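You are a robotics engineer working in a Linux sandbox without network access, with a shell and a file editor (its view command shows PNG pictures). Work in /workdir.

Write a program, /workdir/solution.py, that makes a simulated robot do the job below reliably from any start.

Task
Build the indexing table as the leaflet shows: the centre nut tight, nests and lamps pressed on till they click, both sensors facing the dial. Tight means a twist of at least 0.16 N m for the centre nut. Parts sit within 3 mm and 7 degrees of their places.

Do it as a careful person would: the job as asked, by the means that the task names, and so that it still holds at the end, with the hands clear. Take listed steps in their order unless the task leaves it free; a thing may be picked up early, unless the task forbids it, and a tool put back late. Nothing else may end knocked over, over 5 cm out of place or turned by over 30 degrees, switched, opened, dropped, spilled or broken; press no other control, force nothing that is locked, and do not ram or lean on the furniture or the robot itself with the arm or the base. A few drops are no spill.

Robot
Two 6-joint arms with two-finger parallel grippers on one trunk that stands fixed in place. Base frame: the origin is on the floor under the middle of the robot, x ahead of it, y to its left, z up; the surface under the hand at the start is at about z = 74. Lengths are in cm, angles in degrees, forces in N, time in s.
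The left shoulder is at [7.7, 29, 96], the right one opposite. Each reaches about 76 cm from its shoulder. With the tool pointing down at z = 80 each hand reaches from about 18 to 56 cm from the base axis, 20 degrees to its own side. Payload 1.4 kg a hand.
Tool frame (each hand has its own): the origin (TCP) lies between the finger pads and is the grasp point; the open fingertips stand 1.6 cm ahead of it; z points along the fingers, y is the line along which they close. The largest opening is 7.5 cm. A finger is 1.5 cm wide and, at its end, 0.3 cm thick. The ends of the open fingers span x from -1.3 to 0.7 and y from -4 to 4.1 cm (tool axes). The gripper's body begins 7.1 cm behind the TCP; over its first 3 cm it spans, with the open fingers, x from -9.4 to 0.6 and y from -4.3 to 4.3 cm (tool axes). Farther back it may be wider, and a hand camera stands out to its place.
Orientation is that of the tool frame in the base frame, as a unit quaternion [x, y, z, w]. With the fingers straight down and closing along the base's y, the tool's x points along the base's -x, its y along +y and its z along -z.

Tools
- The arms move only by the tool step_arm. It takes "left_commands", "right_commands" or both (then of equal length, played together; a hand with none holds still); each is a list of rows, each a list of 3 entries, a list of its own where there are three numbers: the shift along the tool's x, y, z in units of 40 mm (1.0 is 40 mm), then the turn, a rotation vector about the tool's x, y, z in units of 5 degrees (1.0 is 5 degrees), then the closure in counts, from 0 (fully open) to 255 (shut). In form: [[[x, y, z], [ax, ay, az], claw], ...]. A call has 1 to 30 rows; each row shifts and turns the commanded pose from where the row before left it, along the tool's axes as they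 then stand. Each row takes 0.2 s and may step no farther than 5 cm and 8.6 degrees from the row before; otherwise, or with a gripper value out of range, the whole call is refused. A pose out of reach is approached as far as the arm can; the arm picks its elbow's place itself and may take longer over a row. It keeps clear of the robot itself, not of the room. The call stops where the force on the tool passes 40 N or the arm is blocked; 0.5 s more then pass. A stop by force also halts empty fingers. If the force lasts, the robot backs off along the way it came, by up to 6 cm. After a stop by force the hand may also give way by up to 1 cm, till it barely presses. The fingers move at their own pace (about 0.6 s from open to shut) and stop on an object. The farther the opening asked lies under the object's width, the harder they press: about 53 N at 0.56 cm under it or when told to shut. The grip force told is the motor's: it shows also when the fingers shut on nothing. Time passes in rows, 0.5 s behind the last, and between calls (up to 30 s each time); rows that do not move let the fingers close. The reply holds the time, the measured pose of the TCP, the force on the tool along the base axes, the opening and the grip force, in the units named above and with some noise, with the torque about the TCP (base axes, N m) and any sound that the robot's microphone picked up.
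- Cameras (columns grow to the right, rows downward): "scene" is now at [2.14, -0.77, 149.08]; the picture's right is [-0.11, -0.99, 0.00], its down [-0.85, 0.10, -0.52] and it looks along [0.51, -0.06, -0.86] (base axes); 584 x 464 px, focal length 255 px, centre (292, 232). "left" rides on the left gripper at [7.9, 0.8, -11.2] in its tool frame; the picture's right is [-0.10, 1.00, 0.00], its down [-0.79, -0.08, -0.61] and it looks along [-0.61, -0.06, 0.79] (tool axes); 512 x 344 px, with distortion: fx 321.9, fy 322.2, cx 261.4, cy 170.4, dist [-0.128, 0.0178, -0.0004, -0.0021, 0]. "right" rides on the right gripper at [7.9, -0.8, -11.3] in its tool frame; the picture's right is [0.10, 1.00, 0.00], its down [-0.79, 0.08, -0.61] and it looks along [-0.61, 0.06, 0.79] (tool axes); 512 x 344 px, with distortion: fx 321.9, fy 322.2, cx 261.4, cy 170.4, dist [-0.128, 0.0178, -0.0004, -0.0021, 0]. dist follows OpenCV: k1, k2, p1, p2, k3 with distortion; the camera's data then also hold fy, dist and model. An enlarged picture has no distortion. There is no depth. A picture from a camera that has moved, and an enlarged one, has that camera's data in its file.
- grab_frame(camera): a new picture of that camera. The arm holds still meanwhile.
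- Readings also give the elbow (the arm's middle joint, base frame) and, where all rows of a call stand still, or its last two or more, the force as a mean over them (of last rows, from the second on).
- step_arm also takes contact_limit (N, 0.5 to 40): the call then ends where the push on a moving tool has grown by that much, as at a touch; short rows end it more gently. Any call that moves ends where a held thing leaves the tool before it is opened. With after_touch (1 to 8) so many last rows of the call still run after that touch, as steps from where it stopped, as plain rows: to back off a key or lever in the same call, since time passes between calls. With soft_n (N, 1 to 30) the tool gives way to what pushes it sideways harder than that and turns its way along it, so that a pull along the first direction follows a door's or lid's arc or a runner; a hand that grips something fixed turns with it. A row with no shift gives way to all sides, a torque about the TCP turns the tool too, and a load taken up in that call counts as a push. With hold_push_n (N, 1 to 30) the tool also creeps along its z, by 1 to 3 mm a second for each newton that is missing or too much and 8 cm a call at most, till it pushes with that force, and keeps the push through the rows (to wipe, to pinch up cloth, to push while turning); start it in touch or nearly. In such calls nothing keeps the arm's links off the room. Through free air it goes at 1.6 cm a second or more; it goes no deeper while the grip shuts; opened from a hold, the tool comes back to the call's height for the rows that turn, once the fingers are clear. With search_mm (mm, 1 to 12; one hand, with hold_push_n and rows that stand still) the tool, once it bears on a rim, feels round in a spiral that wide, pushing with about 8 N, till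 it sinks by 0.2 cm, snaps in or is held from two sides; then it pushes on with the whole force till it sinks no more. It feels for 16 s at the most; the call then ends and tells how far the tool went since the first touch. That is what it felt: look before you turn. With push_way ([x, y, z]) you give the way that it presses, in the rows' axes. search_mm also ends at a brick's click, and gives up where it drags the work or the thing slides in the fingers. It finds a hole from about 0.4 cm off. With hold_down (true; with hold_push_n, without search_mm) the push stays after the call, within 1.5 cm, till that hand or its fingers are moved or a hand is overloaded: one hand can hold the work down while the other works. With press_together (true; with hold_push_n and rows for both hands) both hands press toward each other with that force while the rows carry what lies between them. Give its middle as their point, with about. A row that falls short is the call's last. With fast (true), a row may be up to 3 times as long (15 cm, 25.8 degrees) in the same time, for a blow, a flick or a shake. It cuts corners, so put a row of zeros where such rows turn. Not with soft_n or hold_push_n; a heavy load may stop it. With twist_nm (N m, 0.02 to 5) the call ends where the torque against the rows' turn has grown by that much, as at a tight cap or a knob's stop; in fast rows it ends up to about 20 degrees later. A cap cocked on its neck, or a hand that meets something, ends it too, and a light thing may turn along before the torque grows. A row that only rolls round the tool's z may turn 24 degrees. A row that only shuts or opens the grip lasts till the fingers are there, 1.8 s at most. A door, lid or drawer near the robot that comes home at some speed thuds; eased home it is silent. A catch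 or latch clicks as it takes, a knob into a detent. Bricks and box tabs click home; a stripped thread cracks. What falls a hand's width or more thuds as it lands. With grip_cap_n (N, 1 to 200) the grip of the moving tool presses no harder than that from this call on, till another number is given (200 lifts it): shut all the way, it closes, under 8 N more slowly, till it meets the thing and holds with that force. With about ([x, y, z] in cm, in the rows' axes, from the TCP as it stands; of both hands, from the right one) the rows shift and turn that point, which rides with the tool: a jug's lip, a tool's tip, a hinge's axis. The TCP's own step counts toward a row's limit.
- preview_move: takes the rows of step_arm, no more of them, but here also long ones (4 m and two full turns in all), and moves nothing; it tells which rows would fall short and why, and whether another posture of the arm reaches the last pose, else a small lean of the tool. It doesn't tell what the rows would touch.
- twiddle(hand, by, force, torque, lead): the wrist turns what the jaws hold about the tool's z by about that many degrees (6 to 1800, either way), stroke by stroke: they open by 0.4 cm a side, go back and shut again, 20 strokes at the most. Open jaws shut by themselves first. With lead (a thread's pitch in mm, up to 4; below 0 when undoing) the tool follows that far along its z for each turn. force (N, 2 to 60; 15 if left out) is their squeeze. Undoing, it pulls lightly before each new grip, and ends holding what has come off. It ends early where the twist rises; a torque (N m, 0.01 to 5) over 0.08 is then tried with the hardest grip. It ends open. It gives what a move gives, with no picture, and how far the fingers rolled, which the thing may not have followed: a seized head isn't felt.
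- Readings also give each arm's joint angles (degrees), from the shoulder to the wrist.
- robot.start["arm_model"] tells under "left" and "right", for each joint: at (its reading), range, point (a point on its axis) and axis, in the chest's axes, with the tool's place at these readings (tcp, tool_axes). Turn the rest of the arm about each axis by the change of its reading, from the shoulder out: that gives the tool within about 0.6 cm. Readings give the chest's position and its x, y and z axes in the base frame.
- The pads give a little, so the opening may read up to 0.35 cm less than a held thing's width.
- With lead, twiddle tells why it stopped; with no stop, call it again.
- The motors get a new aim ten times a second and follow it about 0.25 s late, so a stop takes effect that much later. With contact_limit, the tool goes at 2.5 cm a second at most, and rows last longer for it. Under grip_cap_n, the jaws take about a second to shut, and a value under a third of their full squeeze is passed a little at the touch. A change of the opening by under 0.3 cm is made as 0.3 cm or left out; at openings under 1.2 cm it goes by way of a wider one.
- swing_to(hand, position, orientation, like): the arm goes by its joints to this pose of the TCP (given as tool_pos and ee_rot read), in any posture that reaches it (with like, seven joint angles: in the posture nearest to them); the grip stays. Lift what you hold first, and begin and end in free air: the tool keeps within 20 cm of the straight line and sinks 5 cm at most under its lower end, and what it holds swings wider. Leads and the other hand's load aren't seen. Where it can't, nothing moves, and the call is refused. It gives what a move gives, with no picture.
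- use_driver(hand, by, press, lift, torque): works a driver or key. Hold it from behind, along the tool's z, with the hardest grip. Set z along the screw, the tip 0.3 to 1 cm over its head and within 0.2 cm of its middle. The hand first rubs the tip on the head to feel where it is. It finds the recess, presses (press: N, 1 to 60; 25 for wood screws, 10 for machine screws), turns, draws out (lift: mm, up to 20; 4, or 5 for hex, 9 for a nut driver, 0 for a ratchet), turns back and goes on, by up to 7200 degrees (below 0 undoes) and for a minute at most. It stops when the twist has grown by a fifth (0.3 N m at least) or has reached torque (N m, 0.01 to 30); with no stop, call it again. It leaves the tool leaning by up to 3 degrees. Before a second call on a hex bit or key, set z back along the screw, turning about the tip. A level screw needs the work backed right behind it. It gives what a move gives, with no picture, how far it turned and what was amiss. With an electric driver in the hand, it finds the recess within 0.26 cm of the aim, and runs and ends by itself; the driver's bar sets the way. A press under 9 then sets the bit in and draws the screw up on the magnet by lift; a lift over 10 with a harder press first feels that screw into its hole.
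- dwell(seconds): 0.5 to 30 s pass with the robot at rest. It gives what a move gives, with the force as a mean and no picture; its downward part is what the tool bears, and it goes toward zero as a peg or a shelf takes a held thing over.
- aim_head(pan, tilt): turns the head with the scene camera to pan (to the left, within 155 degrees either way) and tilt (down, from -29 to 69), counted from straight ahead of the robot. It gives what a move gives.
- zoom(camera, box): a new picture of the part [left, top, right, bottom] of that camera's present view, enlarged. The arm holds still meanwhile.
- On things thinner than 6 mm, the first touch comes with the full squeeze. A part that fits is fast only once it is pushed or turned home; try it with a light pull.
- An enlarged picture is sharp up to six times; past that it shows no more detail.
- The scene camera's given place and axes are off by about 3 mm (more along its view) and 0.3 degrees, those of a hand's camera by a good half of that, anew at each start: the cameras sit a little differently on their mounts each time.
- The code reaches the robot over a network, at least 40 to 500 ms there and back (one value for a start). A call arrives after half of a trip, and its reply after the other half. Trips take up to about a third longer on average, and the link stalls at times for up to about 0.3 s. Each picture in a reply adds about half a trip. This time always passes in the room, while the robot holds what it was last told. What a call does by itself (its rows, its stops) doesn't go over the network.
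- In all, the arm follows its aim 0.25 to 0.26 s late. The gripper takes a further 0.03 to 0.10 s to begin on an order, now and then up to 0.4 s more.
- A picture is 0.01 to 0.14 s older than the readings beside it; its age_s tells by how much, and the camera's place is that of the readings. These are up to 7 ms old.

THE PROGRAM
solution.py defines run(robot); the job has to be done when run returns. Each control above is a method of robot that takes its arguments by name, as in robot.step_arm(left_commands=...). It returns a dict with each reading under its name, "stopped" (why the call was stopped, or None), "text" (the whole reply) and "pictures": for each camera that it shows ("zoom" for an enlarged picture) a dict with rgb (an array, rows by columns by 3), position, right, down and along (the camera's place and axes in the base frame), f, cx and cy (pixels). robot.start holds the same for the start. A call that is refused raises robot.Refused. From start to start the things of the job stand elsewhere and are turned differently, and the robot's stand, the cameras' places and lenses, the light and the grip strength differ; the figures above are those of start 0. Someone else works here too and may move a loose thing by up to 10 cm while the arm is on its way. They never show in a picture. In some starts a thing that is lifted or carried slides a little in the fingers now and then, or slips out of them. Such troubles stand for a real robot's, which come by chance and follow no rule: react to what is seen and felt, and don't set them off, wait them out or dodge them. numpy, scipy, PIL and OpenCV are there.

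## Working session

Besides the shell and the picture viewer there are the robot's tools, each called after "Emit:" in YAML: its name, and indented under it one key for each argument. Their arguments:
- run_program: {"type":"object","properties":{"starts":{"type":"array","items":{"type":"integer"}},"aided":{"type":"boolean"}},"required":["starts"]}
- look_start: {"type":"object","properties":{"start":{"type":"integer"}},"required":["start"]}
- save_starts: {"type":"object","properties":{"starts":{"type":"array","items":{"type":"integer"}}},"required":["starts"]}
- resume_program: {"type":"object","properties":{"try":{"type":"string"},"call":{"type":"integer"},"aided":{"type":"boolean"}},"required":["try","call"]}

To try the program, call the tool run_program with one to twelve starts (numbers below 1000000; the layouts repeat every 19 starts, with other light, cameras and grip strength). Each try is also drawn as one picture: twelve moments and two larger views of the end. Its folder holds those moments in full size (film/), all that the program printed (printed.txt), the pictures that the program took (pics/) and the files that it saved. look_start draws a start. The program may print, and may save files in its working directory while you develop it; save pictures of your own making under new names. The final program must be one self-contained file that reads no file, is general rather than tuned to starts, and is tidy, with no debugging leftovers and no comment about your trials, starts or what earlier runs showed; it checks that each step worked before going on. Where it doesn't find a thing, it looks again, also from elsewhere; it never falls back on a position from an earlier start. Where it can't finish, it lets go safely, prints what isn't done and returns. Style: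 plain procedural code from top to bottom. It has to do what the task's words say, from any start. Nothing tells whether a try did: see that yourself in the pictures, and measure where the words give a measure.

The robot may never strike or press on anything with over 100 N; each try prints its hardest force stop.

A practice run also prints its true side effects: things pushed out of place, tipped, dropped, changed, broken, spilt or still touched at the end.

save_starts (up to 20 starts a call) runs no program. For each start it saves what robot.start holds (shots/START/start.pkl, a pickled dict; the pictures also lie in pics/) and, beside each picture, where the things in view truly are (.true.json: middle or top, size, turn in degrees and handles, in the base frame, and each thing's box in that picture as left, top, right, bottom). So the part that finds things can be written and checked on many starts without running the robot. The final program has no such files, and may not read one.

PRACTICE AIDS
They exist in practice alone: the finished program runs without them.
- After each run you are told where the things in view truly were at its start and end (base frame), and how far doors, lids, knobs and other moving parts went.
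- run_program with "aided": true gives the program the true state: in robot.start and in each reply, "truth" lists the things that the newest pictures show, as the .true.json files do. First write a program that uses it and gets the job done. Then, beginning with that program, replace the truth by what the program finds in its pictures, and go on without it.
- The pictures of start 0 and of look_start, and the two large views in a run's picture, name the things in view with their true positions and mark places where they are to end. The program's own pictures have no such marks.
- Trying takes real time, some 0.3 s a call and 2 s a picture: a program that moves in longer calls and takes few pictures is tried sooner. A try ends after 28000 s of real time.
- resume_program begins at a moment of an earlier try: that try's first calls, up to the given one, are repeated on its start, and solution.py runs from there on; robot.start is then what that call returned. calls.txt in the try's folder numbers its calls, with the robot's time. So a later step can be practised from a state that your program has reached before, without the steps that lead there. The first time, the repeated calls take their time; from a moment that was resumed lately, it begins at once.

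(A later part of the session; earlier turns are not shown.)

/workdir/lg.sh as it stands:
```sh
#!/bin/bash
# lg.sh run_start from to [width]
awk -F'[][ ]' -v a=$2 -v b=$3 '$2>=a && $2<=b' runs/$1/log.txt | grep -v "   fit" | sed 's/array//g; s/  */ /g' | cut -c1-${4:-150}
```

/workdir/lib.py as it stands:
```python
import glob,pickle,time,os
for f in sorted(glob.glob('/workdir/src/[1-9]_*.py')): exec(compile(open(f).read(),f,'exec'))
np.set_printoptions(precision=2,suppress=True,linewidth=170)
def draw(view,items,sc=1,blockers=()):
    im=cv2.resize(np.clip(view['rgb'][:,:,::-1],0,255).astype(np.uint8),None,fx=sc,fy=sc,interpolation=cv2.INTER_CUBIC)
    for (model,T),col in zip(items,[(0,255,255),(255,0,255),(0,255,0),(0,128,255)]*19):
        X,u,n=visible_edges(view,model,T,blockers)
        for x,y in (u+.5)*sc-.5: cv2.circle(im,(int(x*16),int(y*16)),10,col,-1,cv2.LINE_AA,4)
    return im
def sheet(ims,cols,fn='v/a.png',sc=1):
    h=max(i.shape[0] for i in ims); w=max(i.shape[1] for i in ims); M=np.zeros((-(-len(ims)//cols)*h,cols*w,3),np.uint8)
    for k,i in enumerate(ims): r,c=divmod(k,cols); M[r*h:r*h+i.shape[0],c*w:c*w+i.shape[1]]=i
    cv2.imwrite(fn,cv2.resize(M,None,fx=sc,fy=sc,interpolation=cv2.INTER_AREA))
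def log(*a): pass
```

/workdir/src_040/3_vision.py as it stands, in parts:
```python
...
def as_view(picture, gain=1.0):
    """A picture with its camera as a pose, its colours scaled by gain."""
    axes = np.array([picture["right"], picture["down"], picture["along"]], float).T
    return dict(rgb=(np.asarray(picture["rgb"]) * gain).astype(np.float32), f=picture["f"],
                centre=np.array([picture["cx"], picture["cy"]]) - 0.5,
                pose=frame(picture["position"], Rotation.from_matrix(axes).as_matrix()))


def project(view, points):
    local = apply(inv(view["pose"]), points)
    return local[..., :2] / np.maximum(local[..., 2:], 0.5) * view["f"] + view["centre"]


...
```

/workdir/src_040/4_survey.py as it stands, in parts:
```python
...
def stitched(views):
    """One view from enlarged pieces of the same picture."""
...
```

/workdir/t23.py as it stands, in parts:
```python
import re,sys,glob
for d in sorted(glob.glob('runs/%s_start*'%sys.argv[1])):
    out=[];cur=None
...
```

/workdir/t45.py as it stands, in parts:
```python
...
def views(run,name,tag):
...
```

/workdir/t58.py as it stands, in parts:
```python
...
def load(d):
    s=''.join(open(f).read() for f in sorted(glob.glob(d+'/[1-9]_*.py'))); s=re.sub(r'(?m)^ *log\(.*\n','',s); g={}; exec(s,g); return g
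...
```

Emit:
run_program:
  starts: [200,201,202,203,204,205,206,207,208,209,210,211]

```text
start 200: the program ran to its end; ended at 1488 s after 1018 calls; force stops 0; side effects: none; picture: runs/040_start200/film.png
truly, at the start (base frame, cm): short bush middle [41.4, -20.5, 74.6], turned -68.0 degrees; tall bush middle [40.7, 18.0, 74.9], turned 43.0 degrees; drive crank middle [37.8, -48.2, 75.4], turned 167.0 degrees; star wheel middle [37.9, 34.0, 75.8], turned -140.0 degrees; dial plate middle [56.4, 23.9, 75.1], turned -171.0 degrees; red workpiece middle [66.6, -41.6, 75.2], turned -50.0 degrees; yellow workpiece middle [53.7, -47.6, 75.2], turned 110.0 degrees; green workpiece middle [33.7, -16.6, 75.2], turned 168.0 degrees; blue workpiece middle [44.1, -32.7, 75.2], turned 51.0 degrees; sensor post middle [68.0, 46.6, 77.6], turned -84.0 degrees; light sensor middle [51.9, 45.4, 75.4], turned -81.0 degrees; sensor post middle [69.0, 41.8, 77.6], turned 170.0 degrees; light sensor middle [58.0, 35.8, 75.4], turned 107.0 degrees; centre nut middle [34.9, 18.4, 74.8], turned -43.0 degrees; dial nest middle [68.5, -34.6, 74.9], turned -165.0 degrees; dial nest middle [55.5, -19.7, 74.9], turned 35.0 degrees
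truly, at the end (base frame, cm): tall bush middle [46.0, 2.0, 77.5], turned -72.0 degrees; drive crank middle [46.0, -6.0, 79.2], turned -90.0 degrees; star wheel middle [46.0, 2.0, 80.2], turned -180.0 degrees; dial plate middle [46.0, 2.0, 82.1], turned -180.0 degrees; red workpiece middle [40.6, 1.9, 83.9], turned -73.0 degrees; yellow workpiece middle [46.0, -3.3, 83.9], turned 170.0 degrees; green workpiece middle [51.4, 2.0, 83.9], turned -132.0 degrees; blue workpiece middle [45.9, 7.4, 83.9], turned 12.0 degrees; sensor post middle [55.6, 2.0, 80.2], turned -90.0 degrees; light sensor middle [55.1, 2.0, 84.2], turned -90.0 degrees; sensor post middle [46.0, 11.6, 80.2], turned 91.0 degrees; light sensor middle [46.0, 11.1, 84.2], turned 1.0 degrees; centre nut middle [46.0, 2.0, 84.1], turned -53.0 degrees; dial nest middle [40.6, 2.0, 82.6], turned 160.0 degrees; dial nest middle [46.0, -3.4, 82.6], turned -144.0 degrees; dial nest middle [46.0, 7.4, 82.6], turned 107.0 degrees
The indexing table is built.

start 201: the program ran to its end; ended at 1611 s after 1113 calls; force stops 0; side effects: none; picture: runs/040_start201/film.png
truly, at the start (base frame, cm): short bush middle [43.5, -19.5, 74.6], turned 153.0 degrees; tall bush middle [62.8, -1.2, 74.9], turned 15.0 degrees; drive crank middle [34.4, -31.2, 75.4], turned 15.0 degrees; star wheel middle [38.5, 21.8, 75.8], turned 89.0 degrees; dial plate middle [54.7, 27.7, 75.1], turned -39.0 degrees; red workpiece middle [46.7, -45.8, 75.2], turned -170.0 degrees; yellow workpiece middle [39.8, -40.5, 75.2], turned 173.0 degrees; green workpiece middle [56.7, -45.9, 75.2], turned 173.0 degrees; blue workpiece middle [61.2, -26.8, 75.2], turned 124.0 degrees; sensor post middle [30.4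, 14.6, 77.6], turned 162.0 degrees; light sensor middle [64.0, 47.4, 75.4], turned 156.0 degrees; sensor post middle [32.9, 48.2, 77.6], turned 53.0 degrees; light sensor middle [50.7, 47.1, 75.4], turned -135.0 degrees; centre nut middle [37.2, 34.0, 74.8], turned -82.0 degrees; dial nest middle [61.2, -34.0, 74.9], turned 117.0 degrees; dial nest middle [31.3, -8.6, 74.9], turned -134.0 degrees
truly, at the end (base frame, cm): short bush middle [46.0, -5.0, 77.2], turned 78.0 degrees; tall bush middle [46.0, 2.0, 77.5], turned 15.0 degrees; drive crank middle [46.0, -6.0, 79.2], turned -90.0 degrees; star wheel middle [46.0, 2.0, 80.2], turned -179.0 degrees; dial plate middle [46.0, 2.0, 82.1], turned 0.0 degrees; red workpiece middle [40.5, 2.0, 83.9], turned 120.0 degrees; yellow workpiece middle [46.0, -3.4, 83.9], turned 123.0 degrees; green workpiece middle [51.4, 2.0, 83.9], turned 179.0 degrees; blue workpiece middle [46.0, 7.4, 83.9], turned 139.0 degrees; sensor post middle [46.0, 11.6, 80.2], turned -180.0 degrees; light sensor middle [46.0, 11.2, 84.2], turned 0.0 degrees; light sensor middle [55.1, 2.0, 84.2], turned -90.0 degrees; centre nut middle [46.0, 2.0, 84.1], turned -72.0 degrees; dial nest middle [51.4, 2.0, 82.6], turned -179.0 degrees; dial nest middle [46.0, 7.4, 82.6], turned 117.0 degrees; dial nest middle [46.0, -3.4, 82.6], turned -73.0 degrees
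tall bush: it isn't where it was
The indexing table is built.

start 202: the program ran to its end; ended at 1433 s after 1027 calls; force stops 0; side effects: none; picture: runs/040_start202/film.png
truly, at the start (base frame, cm): short bush middle [52.4, -29.2, 74.6], turned -20.0 degrees; tall bush middle [48.5, 40.7, 74.9], turned 51.0 degrees; drive crank middle [51.5, -48.7, 75.4], turned 150.0 degrees; star wheel middle [69.4, 44.6, 75.8], turned -176.0 degrees; dial plate middle [54.0, 23.5, 75.1], turned -158.0 degrees; red workpiece middle [30.6, -26.8, 75.2], turned 171.0 degrees; yellow workpiece middle [31.0, -13.9, 75.2], turned -132.0 degrees; green workpiece middle [69.9, -25.3, 75.2], turned -64.0 degrees; blue workpiece middle [67.7, -37.0, 75.2], turned 21.0 degrees; sensor post middle [37.7, 24.8, 77.6], turned -41.0 degrees; light sensor middle [70.6, 30.4, 75.4], turned 138.0 degrees; sensor post middle [42.7, 38.9, 77.6], turned 84.0 degrees; light sensor middle [47.8, 48.8, 75.4], turned -20.0 degrees; centre nut middle [33.2, 12.5, 74.8], turned 32.0 degrees; dial nest middle [44.7, -23.8, 74.9], turned 64.0 degrees; dial nest middle [33.2, -45.6, 74.9], turned 116.0 degrees
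truly, at the end (base frame, cm): short bush middle [46.0, -5.0, 77.2], turned -36.0 degrees; tall bush middle [46.0, 2.0, 77.5], turned 51.0 degrees; drive crank middle [46.0, -6.0, 79.2], turned -90.0 degrees; dial plate middle [46.0, 2.0, 82.1], turned 179.0 degrees; red workpiece middle [40.6, 2.1, 83.9], turned 56.0 degrees; yellow workpiece middle [45.9, -3.4, 83.9], turned 138.0 degrees; green workpiece middle [51.4, 1.9, 83.9], turned -65.0 degrees; blue workpiece middle [46.1, 7.4, 83.9], turned 112.0 degrees; sensor post middle [46.0, 11.6, 80.2], turned 90.0 degrees; light sensor middle [46.0, 11.1, 84.2], turned 0.0 degrees; sensor post middle [55.6, 2.0, 80.2], turned 0.0 degrees; light sensor middle [55.1, 2.0, 84.2], turned -90.0 degrees; centre nut middle [46.0, 2.0, 84.1], turned 22.0 degrees; dial nest middle [45.9, -3.4, 82.6], turned -37.0 degrees; dial nest middle [51.4, 1.9, 82.6], turned -176.0 degrees; dial nest middle [40.6, 2.1, 82.6], turned -26.0 degrees
The indexing table is built.

start 203: the program ran to its end; ended at 1941 s after 1052 calls; force stops 0; side effects: none; picture: runs/040_start203/film.png
truly, at the start (base frame, cm): short bush middle [59.7, -23.4, 74.6], turned 17.0 degrees; tall bush middle [39.3, 49.5, 74.9], turned -65.0 degrees; drive crank middle [73.4, -18.3, 75.4], turned -36.0 degrees; star wheel middle [40.6, 57.9, 75.8], turned 165.0 degrees; dial plate middle [55.9, 37.3, 75.1], turned 139.0 degrees; red workpiece middle [40.4, -8.6, 75.2], turned -50.0 degrees; yellow workpiece middle [70.6, -35.8, 75.2], turned 157.0 degrees; green workpiece middle [64.3, 13.8, 75.2], turned -130.0 degrees; blue workpiece middle [32.7, -19.9, 75.2], turned 144.0 degrees; sensor post middle [57.1, 58.7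, 77.6], turned -92.0 degrees; light sensor middle [51.2, 53.8, 75.4], turned -16.0 degrees; sensor post middle [34.3, 32.6, 77.6], turned -158.0 degrees; light sensor middle [34.7, 40.4, 75.4], turned 109.0 degrees; centre nut middle [33.4, 10.3, 74.8], turned 126.0 degrees; dial nest middle [47.7, -16.4, 74.9], turned -160.0 degrees; dial nest middle [45.6, -31.1, 74.9], turned -63.0 degrees
truly, at the end (base frame, cm): short bush middle [46.0, 5.0, 77.2], turned 27.0 degrees; tall bush middle [46.0, 12.0, 77.5], turned 169.0 degrees; drive crank middle [46.0, 4.0, 79.2], turned -90.0 degrees; star wheel middle [46.0, 12.0, 80.2], turned 0.0 degrees; dial plate middle [46.0, 12.0, 82.1], turned -90.0 degrees; red workpiece middle [40.5, 12.0, 83.9], turned 131.0 degrees; yellow workpiece middle [46.0, 6.6, 83.9], turned 173.0 degrees; green workpiece middle [51.3, 12.0, 83.9], turned -132.0 degrees; blue workpiece middle [46.0, 17.4, 83.9], turned -128.0 degrees; sensor post middle [46.0, 21.6, 80.2], turned -180.0 degrees; light sensor middle [55.1, 12.0, 84.2], turned -90.0 degrees; sensor post middle [55.6, 12.0, 80.2], turned -90.0 degrees; light sensor middle [46.0, 21.1, 84.2], turned 0.0 degrees; centre nut middle [46.0, 12.0, 84.1], turned -64.0 degrees; dial nest middle [51.4, 12.0, 82.6], turned 110.0 degrees; dial nest middle [40.6, 12.0, 82.6], turned 2.0 degrees
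star wheel: it isn't where it was
The indexing table is built.

start 204: the program ran to its end; ended at 1858 s after 1041 calls; force stops 0; side effects: none; picture: runs/040_start204/film.png
truly, at the start (base frame, cm): short bush middle [58.5, -23.2, 74.6], turned -75.0 degrees; tall bush middle [30.3, -2.2, 74.9], turned -41.0 degrees; drive crank middle [47.3, -25.4, 75.4], turned -6.0 degrees; star wheel middle [36.0, 36.0, 75.8], turned -74.0 degrees; dial plate middle [51.4, 34.5, 75.1], turned 0.0 degrees; red workpiece middle [70.8, -17.1, 75.2], turned -170.0 degrees; yellow workpiece middle [46.9, -12.8, 75.2], turned 138.0 degrees; green workpiece middle [65.6, 3.2, 75.2], turned -15.0 degrees; blue workpiece middle [51.4, -38.7, 75.2], turned -6.0 degrees; sensor post middle [41.6, 55.0, 77.6], turned 84.0 degrees; light sensor middle [36.0, 55.8, 75.4], turned -52.0 degrees; sensor post middle [31.0, 48.1, 77.6], turned 19.0 degrees; light sensor middle [66.3, 53.5, 75.4], turned 82.0 degrees; centre nut middle [62.1, 27.7, 74.8], turned -96.0 degrees; dial nest middle [58.6, -16.5, 74.9], turned 161.0 degrees; dial nest middle [62.3, 12.0, 74.9], turned 175.0 degrees
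truly, at the end (base frame, cm): drive crank middle [46.0, 4.0, 79.2], turned -90.0 degrees; star wheel middle [46.0, 12.0, 80.2], turned -89.0 degrees; dial plate middle [46.0, 12.0, 82.1], turned -179.0 degrees; red workpiece middle [40.6, 12.0, 83.9], turned -140.0 degrees; yellow workpiece middle [46.0, 6.6, 83.9], turned 65.0 degrees; green workpiece middle [51.3, 12.0, 83.9], turned -17.0 degrees; blue workpiece middle [46.0, 17.4, 83.9], turned 84.0 degrees; sensor post middle [55.6, 12.0, 80.2], turned 0.0 degrees; light sensor middle [55.2, 12.0, 84.2], turned -90.0 degrees; sensor post middle [46.0, 21.6, 80.2], turned 90.0 degrees; light sensor middle [46.0, 21.1, 84.2], turned 0.0 degrees; centre nut middle [46.0, 12.0, 84.1], turned -96.0 degrees; dial nest middle [46.0, 6.6, 82.6], turned -143.0 degrees; dial nest middle [40.6, 11.9, 82.6], turned 176.0 degrees; dial nest middle [45.9, 17.4, 82.6], turned -178.0 degrees; dial nest middle [51.4, 12.1, 82.6], turned -17.0 degrees
The indexing table is built.

start 205: the program ran to its end; ended at 1926 s after 1142 calls; force stops 0; side effects: none; picture: runs/040_start205/film.png
truly, at the start (base frame, cm): short bush middle [33.1, -18.6, 74.6], turned -138.0 degrees; tall bush middle [41.2, 43.3, 74.9], turned -98.0 degrees; drive crank middle [35.9, -28.4, 75.4], turned 28.0 degrees; star wheel middle [33.9, 27.1, 75.8], turned -155.0 degrees; dial plate middle [56.6, 25.1, 75.1], turned 175.0 degrees; yellow workpiece middle [54.5, -34.8, 75.2], turned -81.0 degrees; green workpiece middle [48.9, -28.7, 75.2], turned 92.0 degrees; blue workpiece middle [38.1, -41.7, 75.2], turned 173.0 degrees; sensor post middle [35.1, 17.5, 77.6], turned 136.0 degrees; light sensor middle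 [44.8, 21.2, 75.4], turned 47.0 degrees; sensor post middle [43.3, 32.9, 77.6], turned -38.0 degrees; light sensor middle [53.1, 52.6, 75.4], turned -174.0 degrees; centre nut middle [33.0, 9.9, 74.8], turned -164.0 degrees; dial nest middle [61.9, -12.4, 74.9], turned -168.0 degrees; dial nest middle [32.8, -1.2, 74.9], turned -147.0 degrees; dial nest middle [52.8, -44.3, 74.9], turned 101.0 degrees
truly, at the end (base frame, cm): tall bush middle [46.0, 2.0, 77.5], turned -83.0 degrees; drive crank middle [46.0, -6.0, 79.2], turned -90.0 degrees; star wheel middle [46.0, 2.0, 80.2], turned -180.0 degrees; dial plate middle [46.0, 2.0, 82.1], turned -180.0 degrees; red workpiece middle [40.6, 1.9, 83.9], turned -48.0 degrees; yellow workpiece middle [46.0, -3.4, 83.9], turned -164.0 degrees; green workpiece middle [51.4, 2.0, 83.9], turned 32.0 degrees; blue workpiece middle [46.0, 7.4, 83.9], turned 126.0 degrees; sensor post middle [55.6, 2.0, 80.2], turned 90.0 degrees; light sensor middle [46.0, 11.2, 84.2], turned 0.0 degrees; sensor post middle [46.0, 11.6, 80.2], turned -180.0 degrees; light sensor middle [55.2, 2.0, 84.2], turned -90.0 degrees; centre nut middle [46.0, 2.0, 84.1], turned -15.0 degrees; dial nest middle [40.6, 2.0, 82.6], turned 147.0 degrees; dial nest middle [46.0, 7.4, 82.6], turned 64.0 degrees; dial nest middle [46.0, -3.4, 82.6], turned -54.0 degrees
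tall bush: it slipped out of the fingers
The indexing table is built.

start 206: the program ran to its end; ended at 1641 s after 1199 calls; force stops 0; side effects: none; picture: runs/040_start206/film.png
truly, at the start (base frame, cm): short bush middle [39.2, -14.2, 74.6], turned 106.0 degrees; tall bush middle [37.7, 12.8, 74.9], turned 161.0 degrees; drive crank middle [59.5, -34.2, 75.4], turned -101.0 degrees; star wheel middle [38.3, 32.3, 75.8], turned 39.0 degrees; dial plate middle [55.3, 36.1, 75.1], turned -94.0 degrees; red workpiece middle [46.3, -21.6, 75.2], turned 128.0 degrees; yellow workpiece middle [40.8, -26.2, 75.2], turned -174.0 degrees; green workpiece middle [50.1, -14.3, 75.2], turned -56.0 degrees; blue workpiece middle [42.5, -48.6, 75.2], turned -170.0 degrees; sensor post middle [40.2, 21.5, 77.6], turned -69.0 degrees; light sensor middle [68.9, 38.5, 75.4], turned 98.0 degrees; sensor post middle [70.5, 51.4, 77.6], turned -29.0 degrees; light sensor middle [41.9, 43.2, 75.4], turned -10.0 degrees; centre nut middle [55.2, 55.4, 74.8], turned -15.0 degrees; dial nest middle [36.6, -0.8, 74.9], turned -103.0 degrees; dial nest middle [67.8, -17.5, 74.9], turned 52.0 degrees
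truly, at the end (base frame, cm): short bush middle [51.0, 0.0, 77.2], turned 152.0 degrees; tall bush middle [51.0, 7.0, 77.5], turned 105.0 degrees; drive crank middle [51.0, -1.0, 79.2], turned -90.0 degrees; star wheel middle [51.0, 7.0, 80.2], turned 0.0 degrees; dial plate middle [51.0, 7.0, 82.1], turned -91.0 degrees; red workpiece middle [45.6, 7.0, 83.9], turned 69.0 degrees; yellow workpiece middle [51.0, 1.6, 83.9], turned 123.0 degrees; green workpiece middle [56.4, 6.9, 83.9], turned -57.0 degrees; blue workpiece middle [51.2, 12.3, 83.9], turned 169.0 degrees; sensor post middle [60.6, 7.0, 80.2], turned 0.0 degrees; light sensor middle [51.0, 16.1, 84.2], turned 3.0 degrees; sensor post middle [51.0, 16.6, 80.2], turned 2.0 degrees; light sensor middle [60.1, 7.0, 84.2], turned -90.0 degrees; centre nut middle [51.0, 7.0, 84.1], turned -35.0 degrees; dial nest middle [51.1, 12.4, 82.6], turned 116.0 degrees; dial nest middle [51.0, 1.6, 82.6], turned 116.0 degrees
nest for yellow: it isn't where it was
The indexing table is built.

start 207: the program ran to its end; ended at 1531 s after 1050 calls; force stops 0; side effects: none; picture: runs/040_start207/film.png
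truly, at the start (base frame, cm): short bush middle [30.2, 11.0, 74.6], turned -20.0 degrees; tall bush middle [30.3, 20.2, 74.9], turned 8.0 degrees; drive crank middle [34.0, -22.7, 75.4], turned -8.0 degrees; star wheel middle [35.9, 30.8, 75.8], turned -85.0 degrees; dial plate middle [53.5, 26.0, 75.1], turned 36.0 degrees; red workpiece middle [61.5, -24.4, 75.2], turned -108.0 degrees; yellow workpiece middle [35.0, -33.6, 75.2], turned -73.0 degrees; green workpiece middle [34.4, -45.4, 75.2], turned -179.0 degrees; blue workpiece middle [44.5, -43.7, 75.2], turned -17.0 degrees; sensor post middle [41.9, 51.2, 77.6], turned 57.0 degrees; light sensor middle [64.1, 43.4, 75.4], turned -12.0 degrees; sensor post middle [37.8, 19.5, 77.6], turned -70.0 degrees; light sensor middle [58.0, 42.3, 75.4], turned 125.0 degrees; centre nut middle [61.9, -2.3, 74.8], turned 68.0 degrees; dial nest middle [66.2, -13.8, 74.9], turned -165.0 degrees; dial nest middle [31.5, 3.6, 74.9], turned 116.0 degrees
truly, at the end (base frame, cm): short bush middle [46.0, -5.0, 77.2], turned -20.0 degrees; tall bush middle [46.0, 2.0, 77.5], turned -93.0 degrees; drive crank middle [46.0, -6.0, 79.2], turned -90.0 degrees; star wheel middle [46.0, 2.0, 80.2], turned 89.0 degrees; dial plate middle [46.0, 2.0, 82.1], turned 89.0 degrees; red workpiece middle [40.6, 2.1, 83.9], turned -163.0 degrees; yellow workpiece middle [45.9, -3.4, 83.9], turned -129.0 degrees; green workpiece middle [51.4, 1.9, 83.9], turned -178.0 degrees; blue workpiece middle [46.1, 7.4, 83.9], turned -43.0 degrees; light sensor middle [46.0, 11.1, 84.2], turned 0.0 degrees; sensor post middle [46.0, 11.6, 80.2], turned 1.0 degrees; light sensor middle [55.1, 2.0, 84.2], turned -90.0 degrees; centre nut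 middle [46.0, 2.0, 84.1], turned 138.0 degrees; dial nest middle [40.6, 2.1, 82.6], turned 144.0 degrees; dial nest middle [46.1, 7.4, 82.6], turned -61.0 degrees; dial nest middle [45.9, -3.4, 82.6], turned -120.0 degrees
star wheel: it slipped out of the fingers
far post: it slipped out of the fingers
The indexing table is built.

start 208: the program ran to its end; ended at 1412 s after 955 calls; force stops 0; side effects: none; picture: runs/040_start208/film.png
truly, at the start (base frame, cm): short bush middle [60.1, -16.7, 74.6], turned 50.0 degrees; tall bush middle [48.9, 59.0, 74.9], turned 37.0 degrees; drive crank middle [35.4, -3.8, 75.4], turned -148.0 degrees; star wheel middle [29.8, 38.7, 75.8], turned 122.0 degrees; dial plate middle [48.0, 41.6, 75.1], turned -81.0 degrees; red workpiece middle [38.5, -22.3, 75.2], turned 1.0 degrees; yellow workpiece middle [29.6, -32.6, 75.2], turned -166.0 degrees; green workpiece middle [25.6, -13.0, 75.2], turned 22.0 degrees; blue workpiece middle [46.1, -5.2, 75.2], turned 147.0 degrees; sensor post middle [37.6, 54.5, 77.6], turned 172.0 degrees; light sensor middle [54.6, 56.4, 75.4], turned 71.0 degrees; sensor post middle [62.6, 62.8, 77.6], turned 153.0 degrees; light sensor middle [62.5, 39.8, 75.4], turned 157.0 degrees; centre nut middle [30.3, 57.2, 74.8], turned 43.0 degrees; dial nest middle [62.2, 1.5, 74.9], turned 173.0 degrees; dial nest middle [60.3, 12.2, 74.9], turned -47.0 degrees
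truly, at the end (base frame, cm): short bush middle [41.0, 10.0, 77.2], turned 79.0 degrees; drive crank middle [41.0, 9.0, 79.2], turned -90.0 degrees; star wheel middle [41.0, 17.0, 80.2], turned 91.0 degrees; dial plate middle [41.0, 17.0, 82.1], turned -88.0 degrees; red workpiece middle [35.6, 16.8, 83.9], turned -43.0 degrees; yellow workpiece middle [41.2, 11.6, 83.9], turned 166.0 degrees; green workpiece middle [46.4, 17.2, 83.9], turned 38.0 degrees; blue workpiece middle [40.8, 22.3, 83.9], turned -123.0 degrees; sensor post middle [50.6, 17.0, 80.2], turned 90.0 degrees; light sensor middle [50.1, 17.0, 84.2], turned -90.0 degrees; sensor post middle [41.0, 26.6, 80.2], turned 180.0 degrees; light sensor middle [41.0, 26.2, 84.2], turned 0.0 degrees; centre nut middle [41.0, 17.0, 84.1], turned -47.0 degrees; dial nest middle [35.6, 16.8, 82.6], turned 165.0 degrees; dial nest middle [46.4, 17.2, 82.6], turned -30.0 degrees; dial nest middle [41.2, 11.6, 82.6], turned 126.0 degrees
The indexing table is built.

start 209: the program ran to its end; ended at 1637 s after 1175 calls; force stops 0; side effects: none; picture: runs/040_start209/film.png
truly, at the start (base frame, cm): short bush middle [31.6, -18.4, 74.6], turned 41.0 degrees; tall bush middle [51.5, 18.7, 74.9], turned -76.0 degrees; drive crank middle [32.2, -30.2, 75.4], turned 146.0 degrees; star wheel middle [39.4, 37.1, 75.8], turned 179.0 degrees; dial plate middle [69.6, 38.9, 75.1], turned -157.0 degrees; red workpiece middle [48.1, -42.7, 75.2], turned -153.0 degrees; yellow workpiece middle [30.9, -9.7, 75.2], turned 45.0 degrees; green workpiece middle [34.9, -50.9, 75.2], turned 61.0 degrees; blue workpiece middle [67.4, -32.7, 75.2], turned -131.0 degrees; sensor post middle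 [37.6, 27.2, 77.6], turned 137.0 degrees; light sensor middle [48.7, 39.6, 75.4], turned -104.0 degrees; sensor post middle [61.8, 13.7, 77.6], turned -41.0 degrees; light sensor middle [31.7, 38.9, 75.4], turned 109.0 degrees; centre nut middle [31.3, 3.8, 74.8], turned 169.0 degrees; dial nest middle [45.3, -32.2, 74.9], turned 119.0 degrees; dial nest middle [45.7, -21.7, 74.9], turned 49.0 degrees
truly, at the end (base frame, cm): short bush middle [46.0, -5.0, 77.2], turned -53.0 degrees; tall bush middle [46.0, 2.0, 77.5], turned 163.0 degrees; drive crank middle [46.0, -6.0, 79.2], turned -90.0 degrees; star wheel middle [46.0, 2.0, 80.2], turned 179.0 degrees; dial plate middle [46.0, 2.0, 82.1], turned 179.0 degrees; red workpiece middle [40.6, 2.1, 83.9], turned 72.0 degrees; yellow workpiece middle [45.9, -3.4, 83.9], turned -43.0 degrees; green workpiece middle [51.4, 1.8, 83.9], turned 61.0 degrees; blue workpiece middle [46.1, 7.3, 83.9], turned -42.0 degrees; sensor post middle [55.6, 2.0, 80.2], turned 90.0 degrees; light sensor middle [55.2, 2.0, 84.2], turned -90.0 degrees; sensor post middle [46.0, 11.6, 80.2], turned -89.0 degrees; light sensor middle [46.0, 11.2, 84.2], turned 1.0 degrees; centre nut middle [46.0, 2.0, 84.1], turned -111.0 degrees; dial nest middle [51.4, 1.9, 82.6], turned -116.0 degrees; dial nest middle [45.9, -3.4, 82.6], turned -6.0 degrees
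red workpiece: it isn't where it was
The indexing table is built.

start 210: the program ran to its end; ended at 1675 s after 1177 calls; force stops 0; side effects: none; picture: runs/040_start210/film.png
truly, at the start (base frame, cm): short bush middle [33.7, 19.0, 74.6], turned 65.0 degrees; tall bush middle [31.0, 32.5, 74.9], turned -80.0 degrees; drive crank middle [58.7, -40.2, 75.4], turned 168.0 degrees; star wheel middle [42.2, 55.7, 75.8], turned -168.0 degrees; dial plate middle [46.7, 37.1, 75.1], turned 6.0 degrees; red workpiece middle [59.9, -8.3, 75.2], turned -43.0 degrees; yellow workpiece middle [44.8, -42.5, 75.2], turned -165.0 degrees; green workpiece middle [54.6, -29.3, 75.2], turned -19.0 degrees; blue workpiece middle [49.0, -28.8, 75.2], turned 141.0 degrees; light sensor middle [54.9, 55.9, 75.4], turned -158.0 degrees; sensor post middle [33.0, 38.6, 77.6], turned 26.0 degrees; light sensor middle [59.1, 30.2, 75.4], turned 45.0 degrees; centre nut middle [62.0, 23.3, 74.8], turned -141.0 degrees; dial nest middle [34.1, -7.8, 74.9], turned 73.0 degrees; dial nest middle [32.6, 3.4, 74.9], turned -5.0 degrees; dial nest middle [61.3, 2.5, 74.9], turned 113.0 degrees
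truly, at the end (base frame, cm): short bush middle [46.0, 5.0, 77.2], turned -65.0 degrees; tall bush middle [46.0, 12.0, 77.5], turned -80.0 degrees; drive crank middle [46.0, 4.0, 79.2], turned -90.0 degrees; star wheel middle [46.0, 12.0, 80.2], turned 89.0 degrees; dial plate middle [46.0, 12.0, 82.1], turned 0.0 degrees; red workpiece middle [40.6, 12.0, 83.9], turned -12.0 degrees; yellow workpiece middle [46.0, 6.5, 83.9], turned 152.0 degrees; green workpiece middle [51.4, 12.0, 83.9], turned -61.0 degrees; blue workpiece middle [46.0, 17.4, 83.9], turned 99.0 degrees; sensor post middle [46.0, 21.6, 80.2], turned 0.0 degrees; light sensor middle [46.0, 21.1, 84.2], turned 0.0 degrees; sensor post middle [55.6, 12.0, 80.2], turned 90.0 degrees; light sensor middle [55.2, 12.0, 84.2], turned -90.0 degrees; centre nut middle [46.0, 12.0, 84.1], turned -70.0 degrees; dial nest middle [46.0, 17.4, 82.6], turned -43.0 degrees; dial nest middle [51.4, 11.9, 82.6], turned 170.0 degrees
nest for blue: it isn't where it was
left post: it slipped out of the fingers
The indexing table is built.

start 211: the program ran to its end; ended at 1924 s after 1195 calls; force stops 0; side effects: none; picture: runs/040_start211/film.png
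truly, at the start (base frame, cm): short bush middle [58.8, -23.5, 74.6], turned 43.0 degrees; tall bush middle [34.7, 33.5, 74.9], turned -81.0 degrees; drive crank middle [39.8, -44.1, 75.4], turned -162.0 degrees; star wheel middle [55.5, 44.9, 75.8], turned -150.0 degrees; dial plate middle [59.5, 25.9, 75.1], turned -82.0 degrees; red workpiece middle [52.6, -55.6, 75.2], turned -58.0 degrees; yellow workpiece middle [76.4, -35.2, 75.2], turned 49.0 degrees; green workpiece middle [44.6, -33.4, 75.2], turned -155.0 degrees; blue workpiece middle [34.5, -26.8, 75.2], turned 30.0 degrees; sensor post middle [55.1, 13.2, 77.6], turned 96.0 degrees; light sensor middle [68.4, 3.6, 75.4], turned -105.0 degrees; sensor post middle [39.9, 29.8, 77.6], turned -121.0 degrees; light sensor middle [36.6, 39.3, 75.4], turned 19.0 degrees; centre nut middle [36.9, 2.1, 74.8], turned 114.0 degrees; dial nest middle [69.7, -6.0, 74.9], turned 67.0 degrees; dial nest middle [64.7, -33.1, 74.9], turned -115.0 degrees
truly, at the end (base frame, cm): tall bush middle [51.0, -3.0, 77.5], turned -76.0 degrees; drive crank middle [51.0, -11.0, 79.2], turned -89.0 degrees; star wheel middle [51.0, -3.0, 80.2], turned 179.0 degrees; dial plate middle [51.0, -3.0, 82.1], turned -92.0 degrees; red workpiece middle [45.6, -2.8, 83.9], turned -78.0 degrees; yellow workpiece middle [50.8, -8.4, 83.9], turned 82.0 degrees; green workpiece middle [56.3, -3.2, 83.9], turned -164.0 degrees; blue workpiece middle [51.2, 2.4, 83.9], turned -29.0 degrees; sensor post middle [51.0, 6.6, 80.2], turned -2.0 degrees; light sensor middle [51.0, 6.1, 84.2], turned -1.0 degrees; sensor post middle [60.6, -3.0, 80.2], turned 0.0 degrees; light sensor middle [60.2, -3.0, 84.2], turned -90.0 degrees; centre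 nut middle [51.0, -3.0, 84.1], turned 124.0 degrees; dial nest middle [45.6, -2.8, 82.6], turned 25.0 degrees; dial nest middle [56.4, -3.2, 82.6], turned -83.0 degrees; dial nest middle [51.2, 2.4, 82.6], turned 18.0 degrees
left sensor: it isn't where it was
The indexing table is built.
```

```bash
cd /workdir; cp solution.py solution_040.py; ls runs/040_start200 runs/040_start200/film; ls runs/040_start200/pics | tail -5; python3 -c "
import cv2; print(cv2.imread('runs/040_start200/film.png').shape)"
```

```text
runs/040_start200:
calls.txt
film
film.png
pics
printed.txt
solution.py

runs/040_start200/film:
00_0s.png
01_49s.png
02_93s.png
03_157s.png
04_246s.png
05_383s.png
06_525s.png
07_725s.png
08_894s.png
09_1104s.png
10_1290s.png
11_1488s.png
988_zoom.png
996_zoom.json
996_zoom.png
997_zoom.json
997_zoom.png
(1000, 1280, 3)
```

View /workdir/runs/040_start208/film.png

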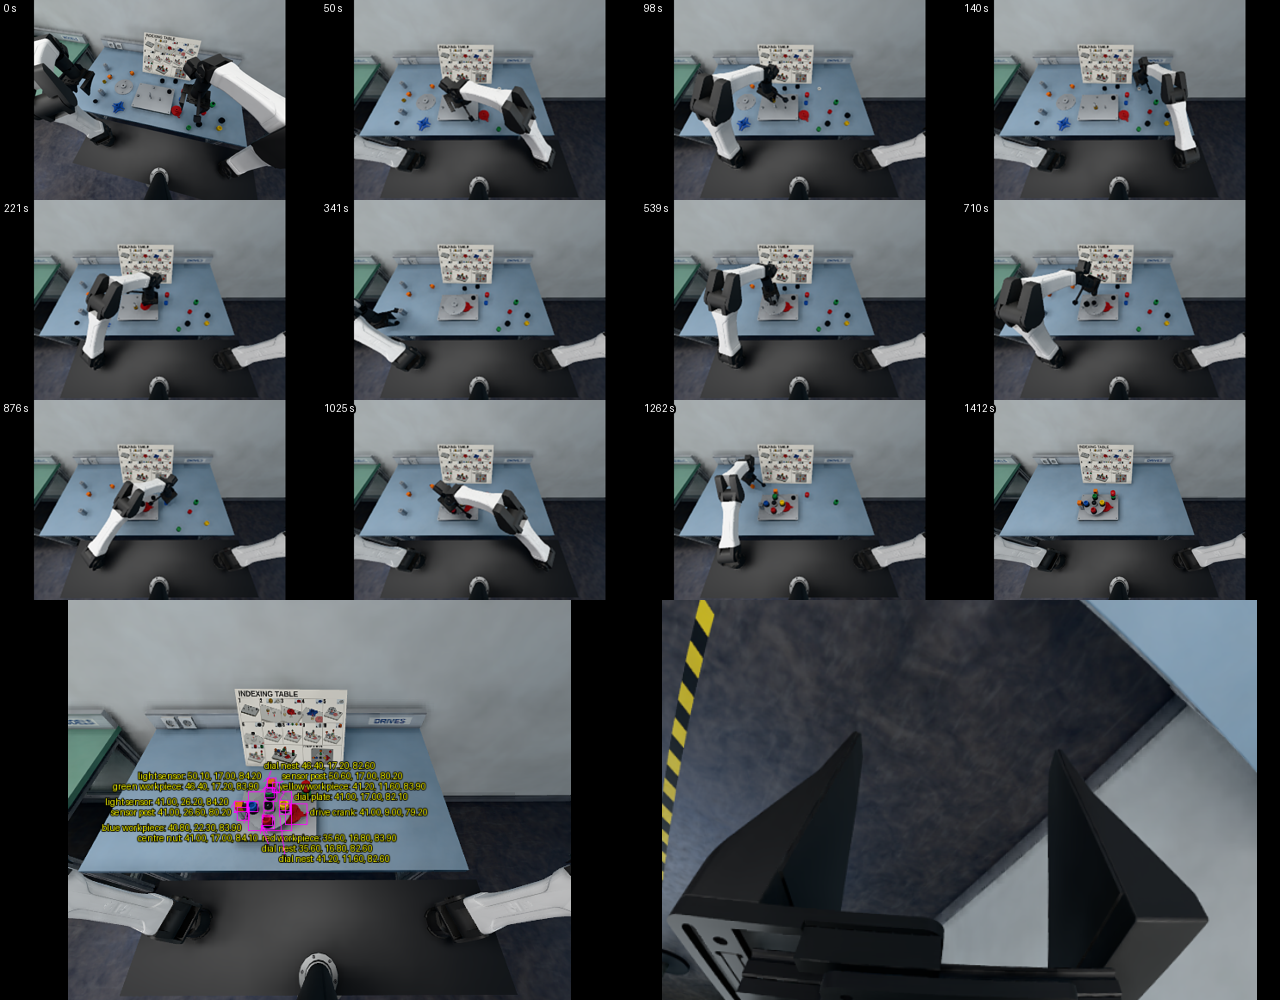

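```bash
cd /workdir && cat > endv.py <<'E'
# end views of a clean run from the last head zoom tiles
from lib import *
import glob,re,json,sys
ims=[]
for d in sorted(glob.glob('runs/%s_start*'%sys.argv[1]),key=lambda d:int(d.split('start')[1])):
    fs=sorted(glob.glob(d+'/pics/*.png'),key=lambda f:int(re.findall(r'pics/(\d+)',f)[0]))
    last=max(i for i,f in enumerate(fs) if 'scene' in f); views=[]
    for f in fs[last+1:]:
        j=json.load(open(f[:-3]+'json')); j=j.get('camera_data',j); rgb=cv2.imread(f)
        if rgb.shape[1]!=584: break
        views.append(as_view(dict(j,rgb=rgb)))
    v=stitched(views); hsv=cv2.cvtColor(v['rgb'].astype(np.uint8),cv2.COLOR_BGR2HSV)
    x,y=project(v,np.array([48,4,80.])).astype(int); 
    sub=hsv[y-120:y+160,x-260:x+260]; m=(sub[...,1]>170)&(sub[...,2]>70); r,c=np.nonzero(m); x,y=int(np.median(c))+x-260,int(np.median(r))+y-120
    im=np.ascontiguousarray(v['rgb'][y-135:y+115,x-170:x+170].astype(np.uint8)); cv2.putText(im,d.split('start')[1],(4,14),0,.5,(0,255,255),1); ims.append(im)
while len(ims)%4: ims.append(ims[0]*0)
cv2.imwrite('v/a.png',np.vstack([np.hstack(ims[i:i+4]) for i in range(0,len(ims),4)]))
E
head -c 600 runs/040_start200/pics/997_zoom.json; python3 endv.py 040
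```

```text
{"position": [47.45, 23.21, 95.69], "right": [0.9941, -0.1081, -0.0104], "down": [-0.0486, -0.5284, 0.8476], "along": [-0.0972, -0.8421, -0.5305], "f": 927.6, "cx": 259.8, "cy": 382.1, "age_s": 0.034}
```

View /workdir/v/a.png

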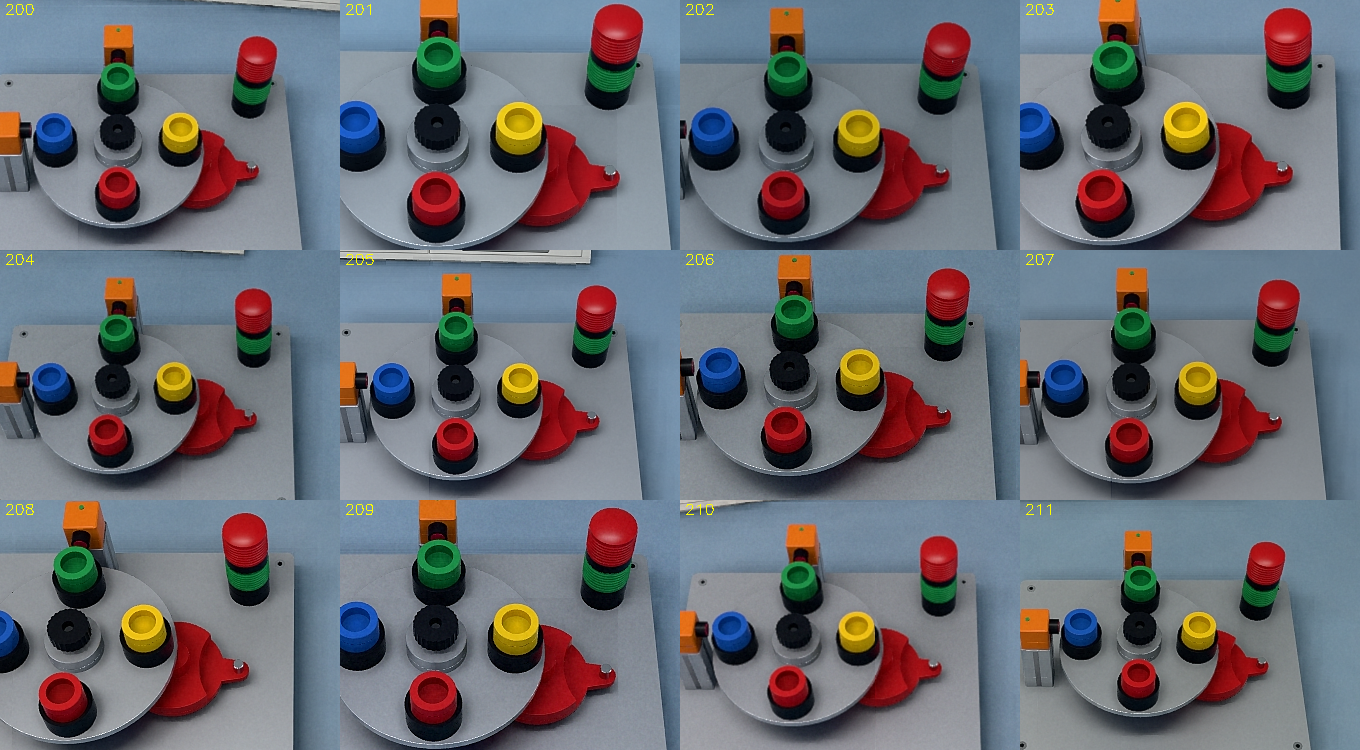

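```bash
cd /workdir && for x in 038_start107:826 038_start108:832 035_start23:733 033_start19:697 033_start47:777; do r=${x%:*}; c=${x#*:}; echo "== $r"; ./lg.sh $r $((c-8)) $c 210 | grep -vE "look|alike" | tail -5; done; grep -n "left the tool" runs/040_start2*/calls.txt | cut -c1-220 | head; sed -n 1,3p runs/040_start207/calls.txt | cut -c1-200
```

```text
== 038_start107
[822 1220] grip miss [0. 0.01 0. ]
[823 1221] gap 2.75
[823 1221] turn cost 0.372
[825 1224] step_arm l 24 F [-2.0, 0.9, -0.2] gap 0.0 41.2 stopped in row 8 (left hand): the held thing left the tool; the commanded pose is now the measured one 
[826 1225] TROUBLE left post it slipped out of the fingers 
== 038_start108
[829 1428] grip miss [-0. 0.09 0.02]
[830 1431] gap 2.73
[830 1431] turn cost 1.794
[831 1433] step_arm l 3 F [-1.2, 0.7, 1.2] gap 0.0 37.7 stopped in row 3 (left hand): the held thing left the tool; the commanded pose is now the measured one 
[832 1434] TROUBLE far post it slipped out of the fingers 
== 035_start23
[729 1145] grip miss [-0.08 0. 0.03]
[730 1146] gap 2.72
[730 1146] turn cost 0.0
[732 1149] step_arm l 24 F [0.4, 0.2, -0.4] gap 0.0 39.8 stopped in row 5 (left hand): the held thing left the tool; the commanded pose is now the measured one 
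[733 1150] TROUBLE far post it slipped out of the fingers
== 033_start19
[694 1203] grip miss [0.1 0.01 0.11]
[695 1205] gap 2.74
[695 1205] turn cost 0.528
[696 1207] step_arm l 16 F [2.8, -0.5, -0.5] gap 0.0 40.1 stopped in row 6 (left hand): the held thing left the tool; the commanded pose is now the measured one 
[697 1208] TROUBLE left post it slipped out of the fingers
== 033_start47
[774 1190] grip miss [ 0.03 -0.04 -0.12]
[775 1192] gap 2.74
[775 1192] turn cost 2.603
[776 1194] step_arm r 17 F [0.0, -0.7, 0.0] gap 0.0 41.7 stopped in row 7 (right hand): the held thing left the tool; the commanded pose is now the measured one 
[777 1195] TROUBLE far post it slipped out of the fingers
1 0.8 s swing_to
2 1.6 s swing_to
3 2.4 s step_arm
```

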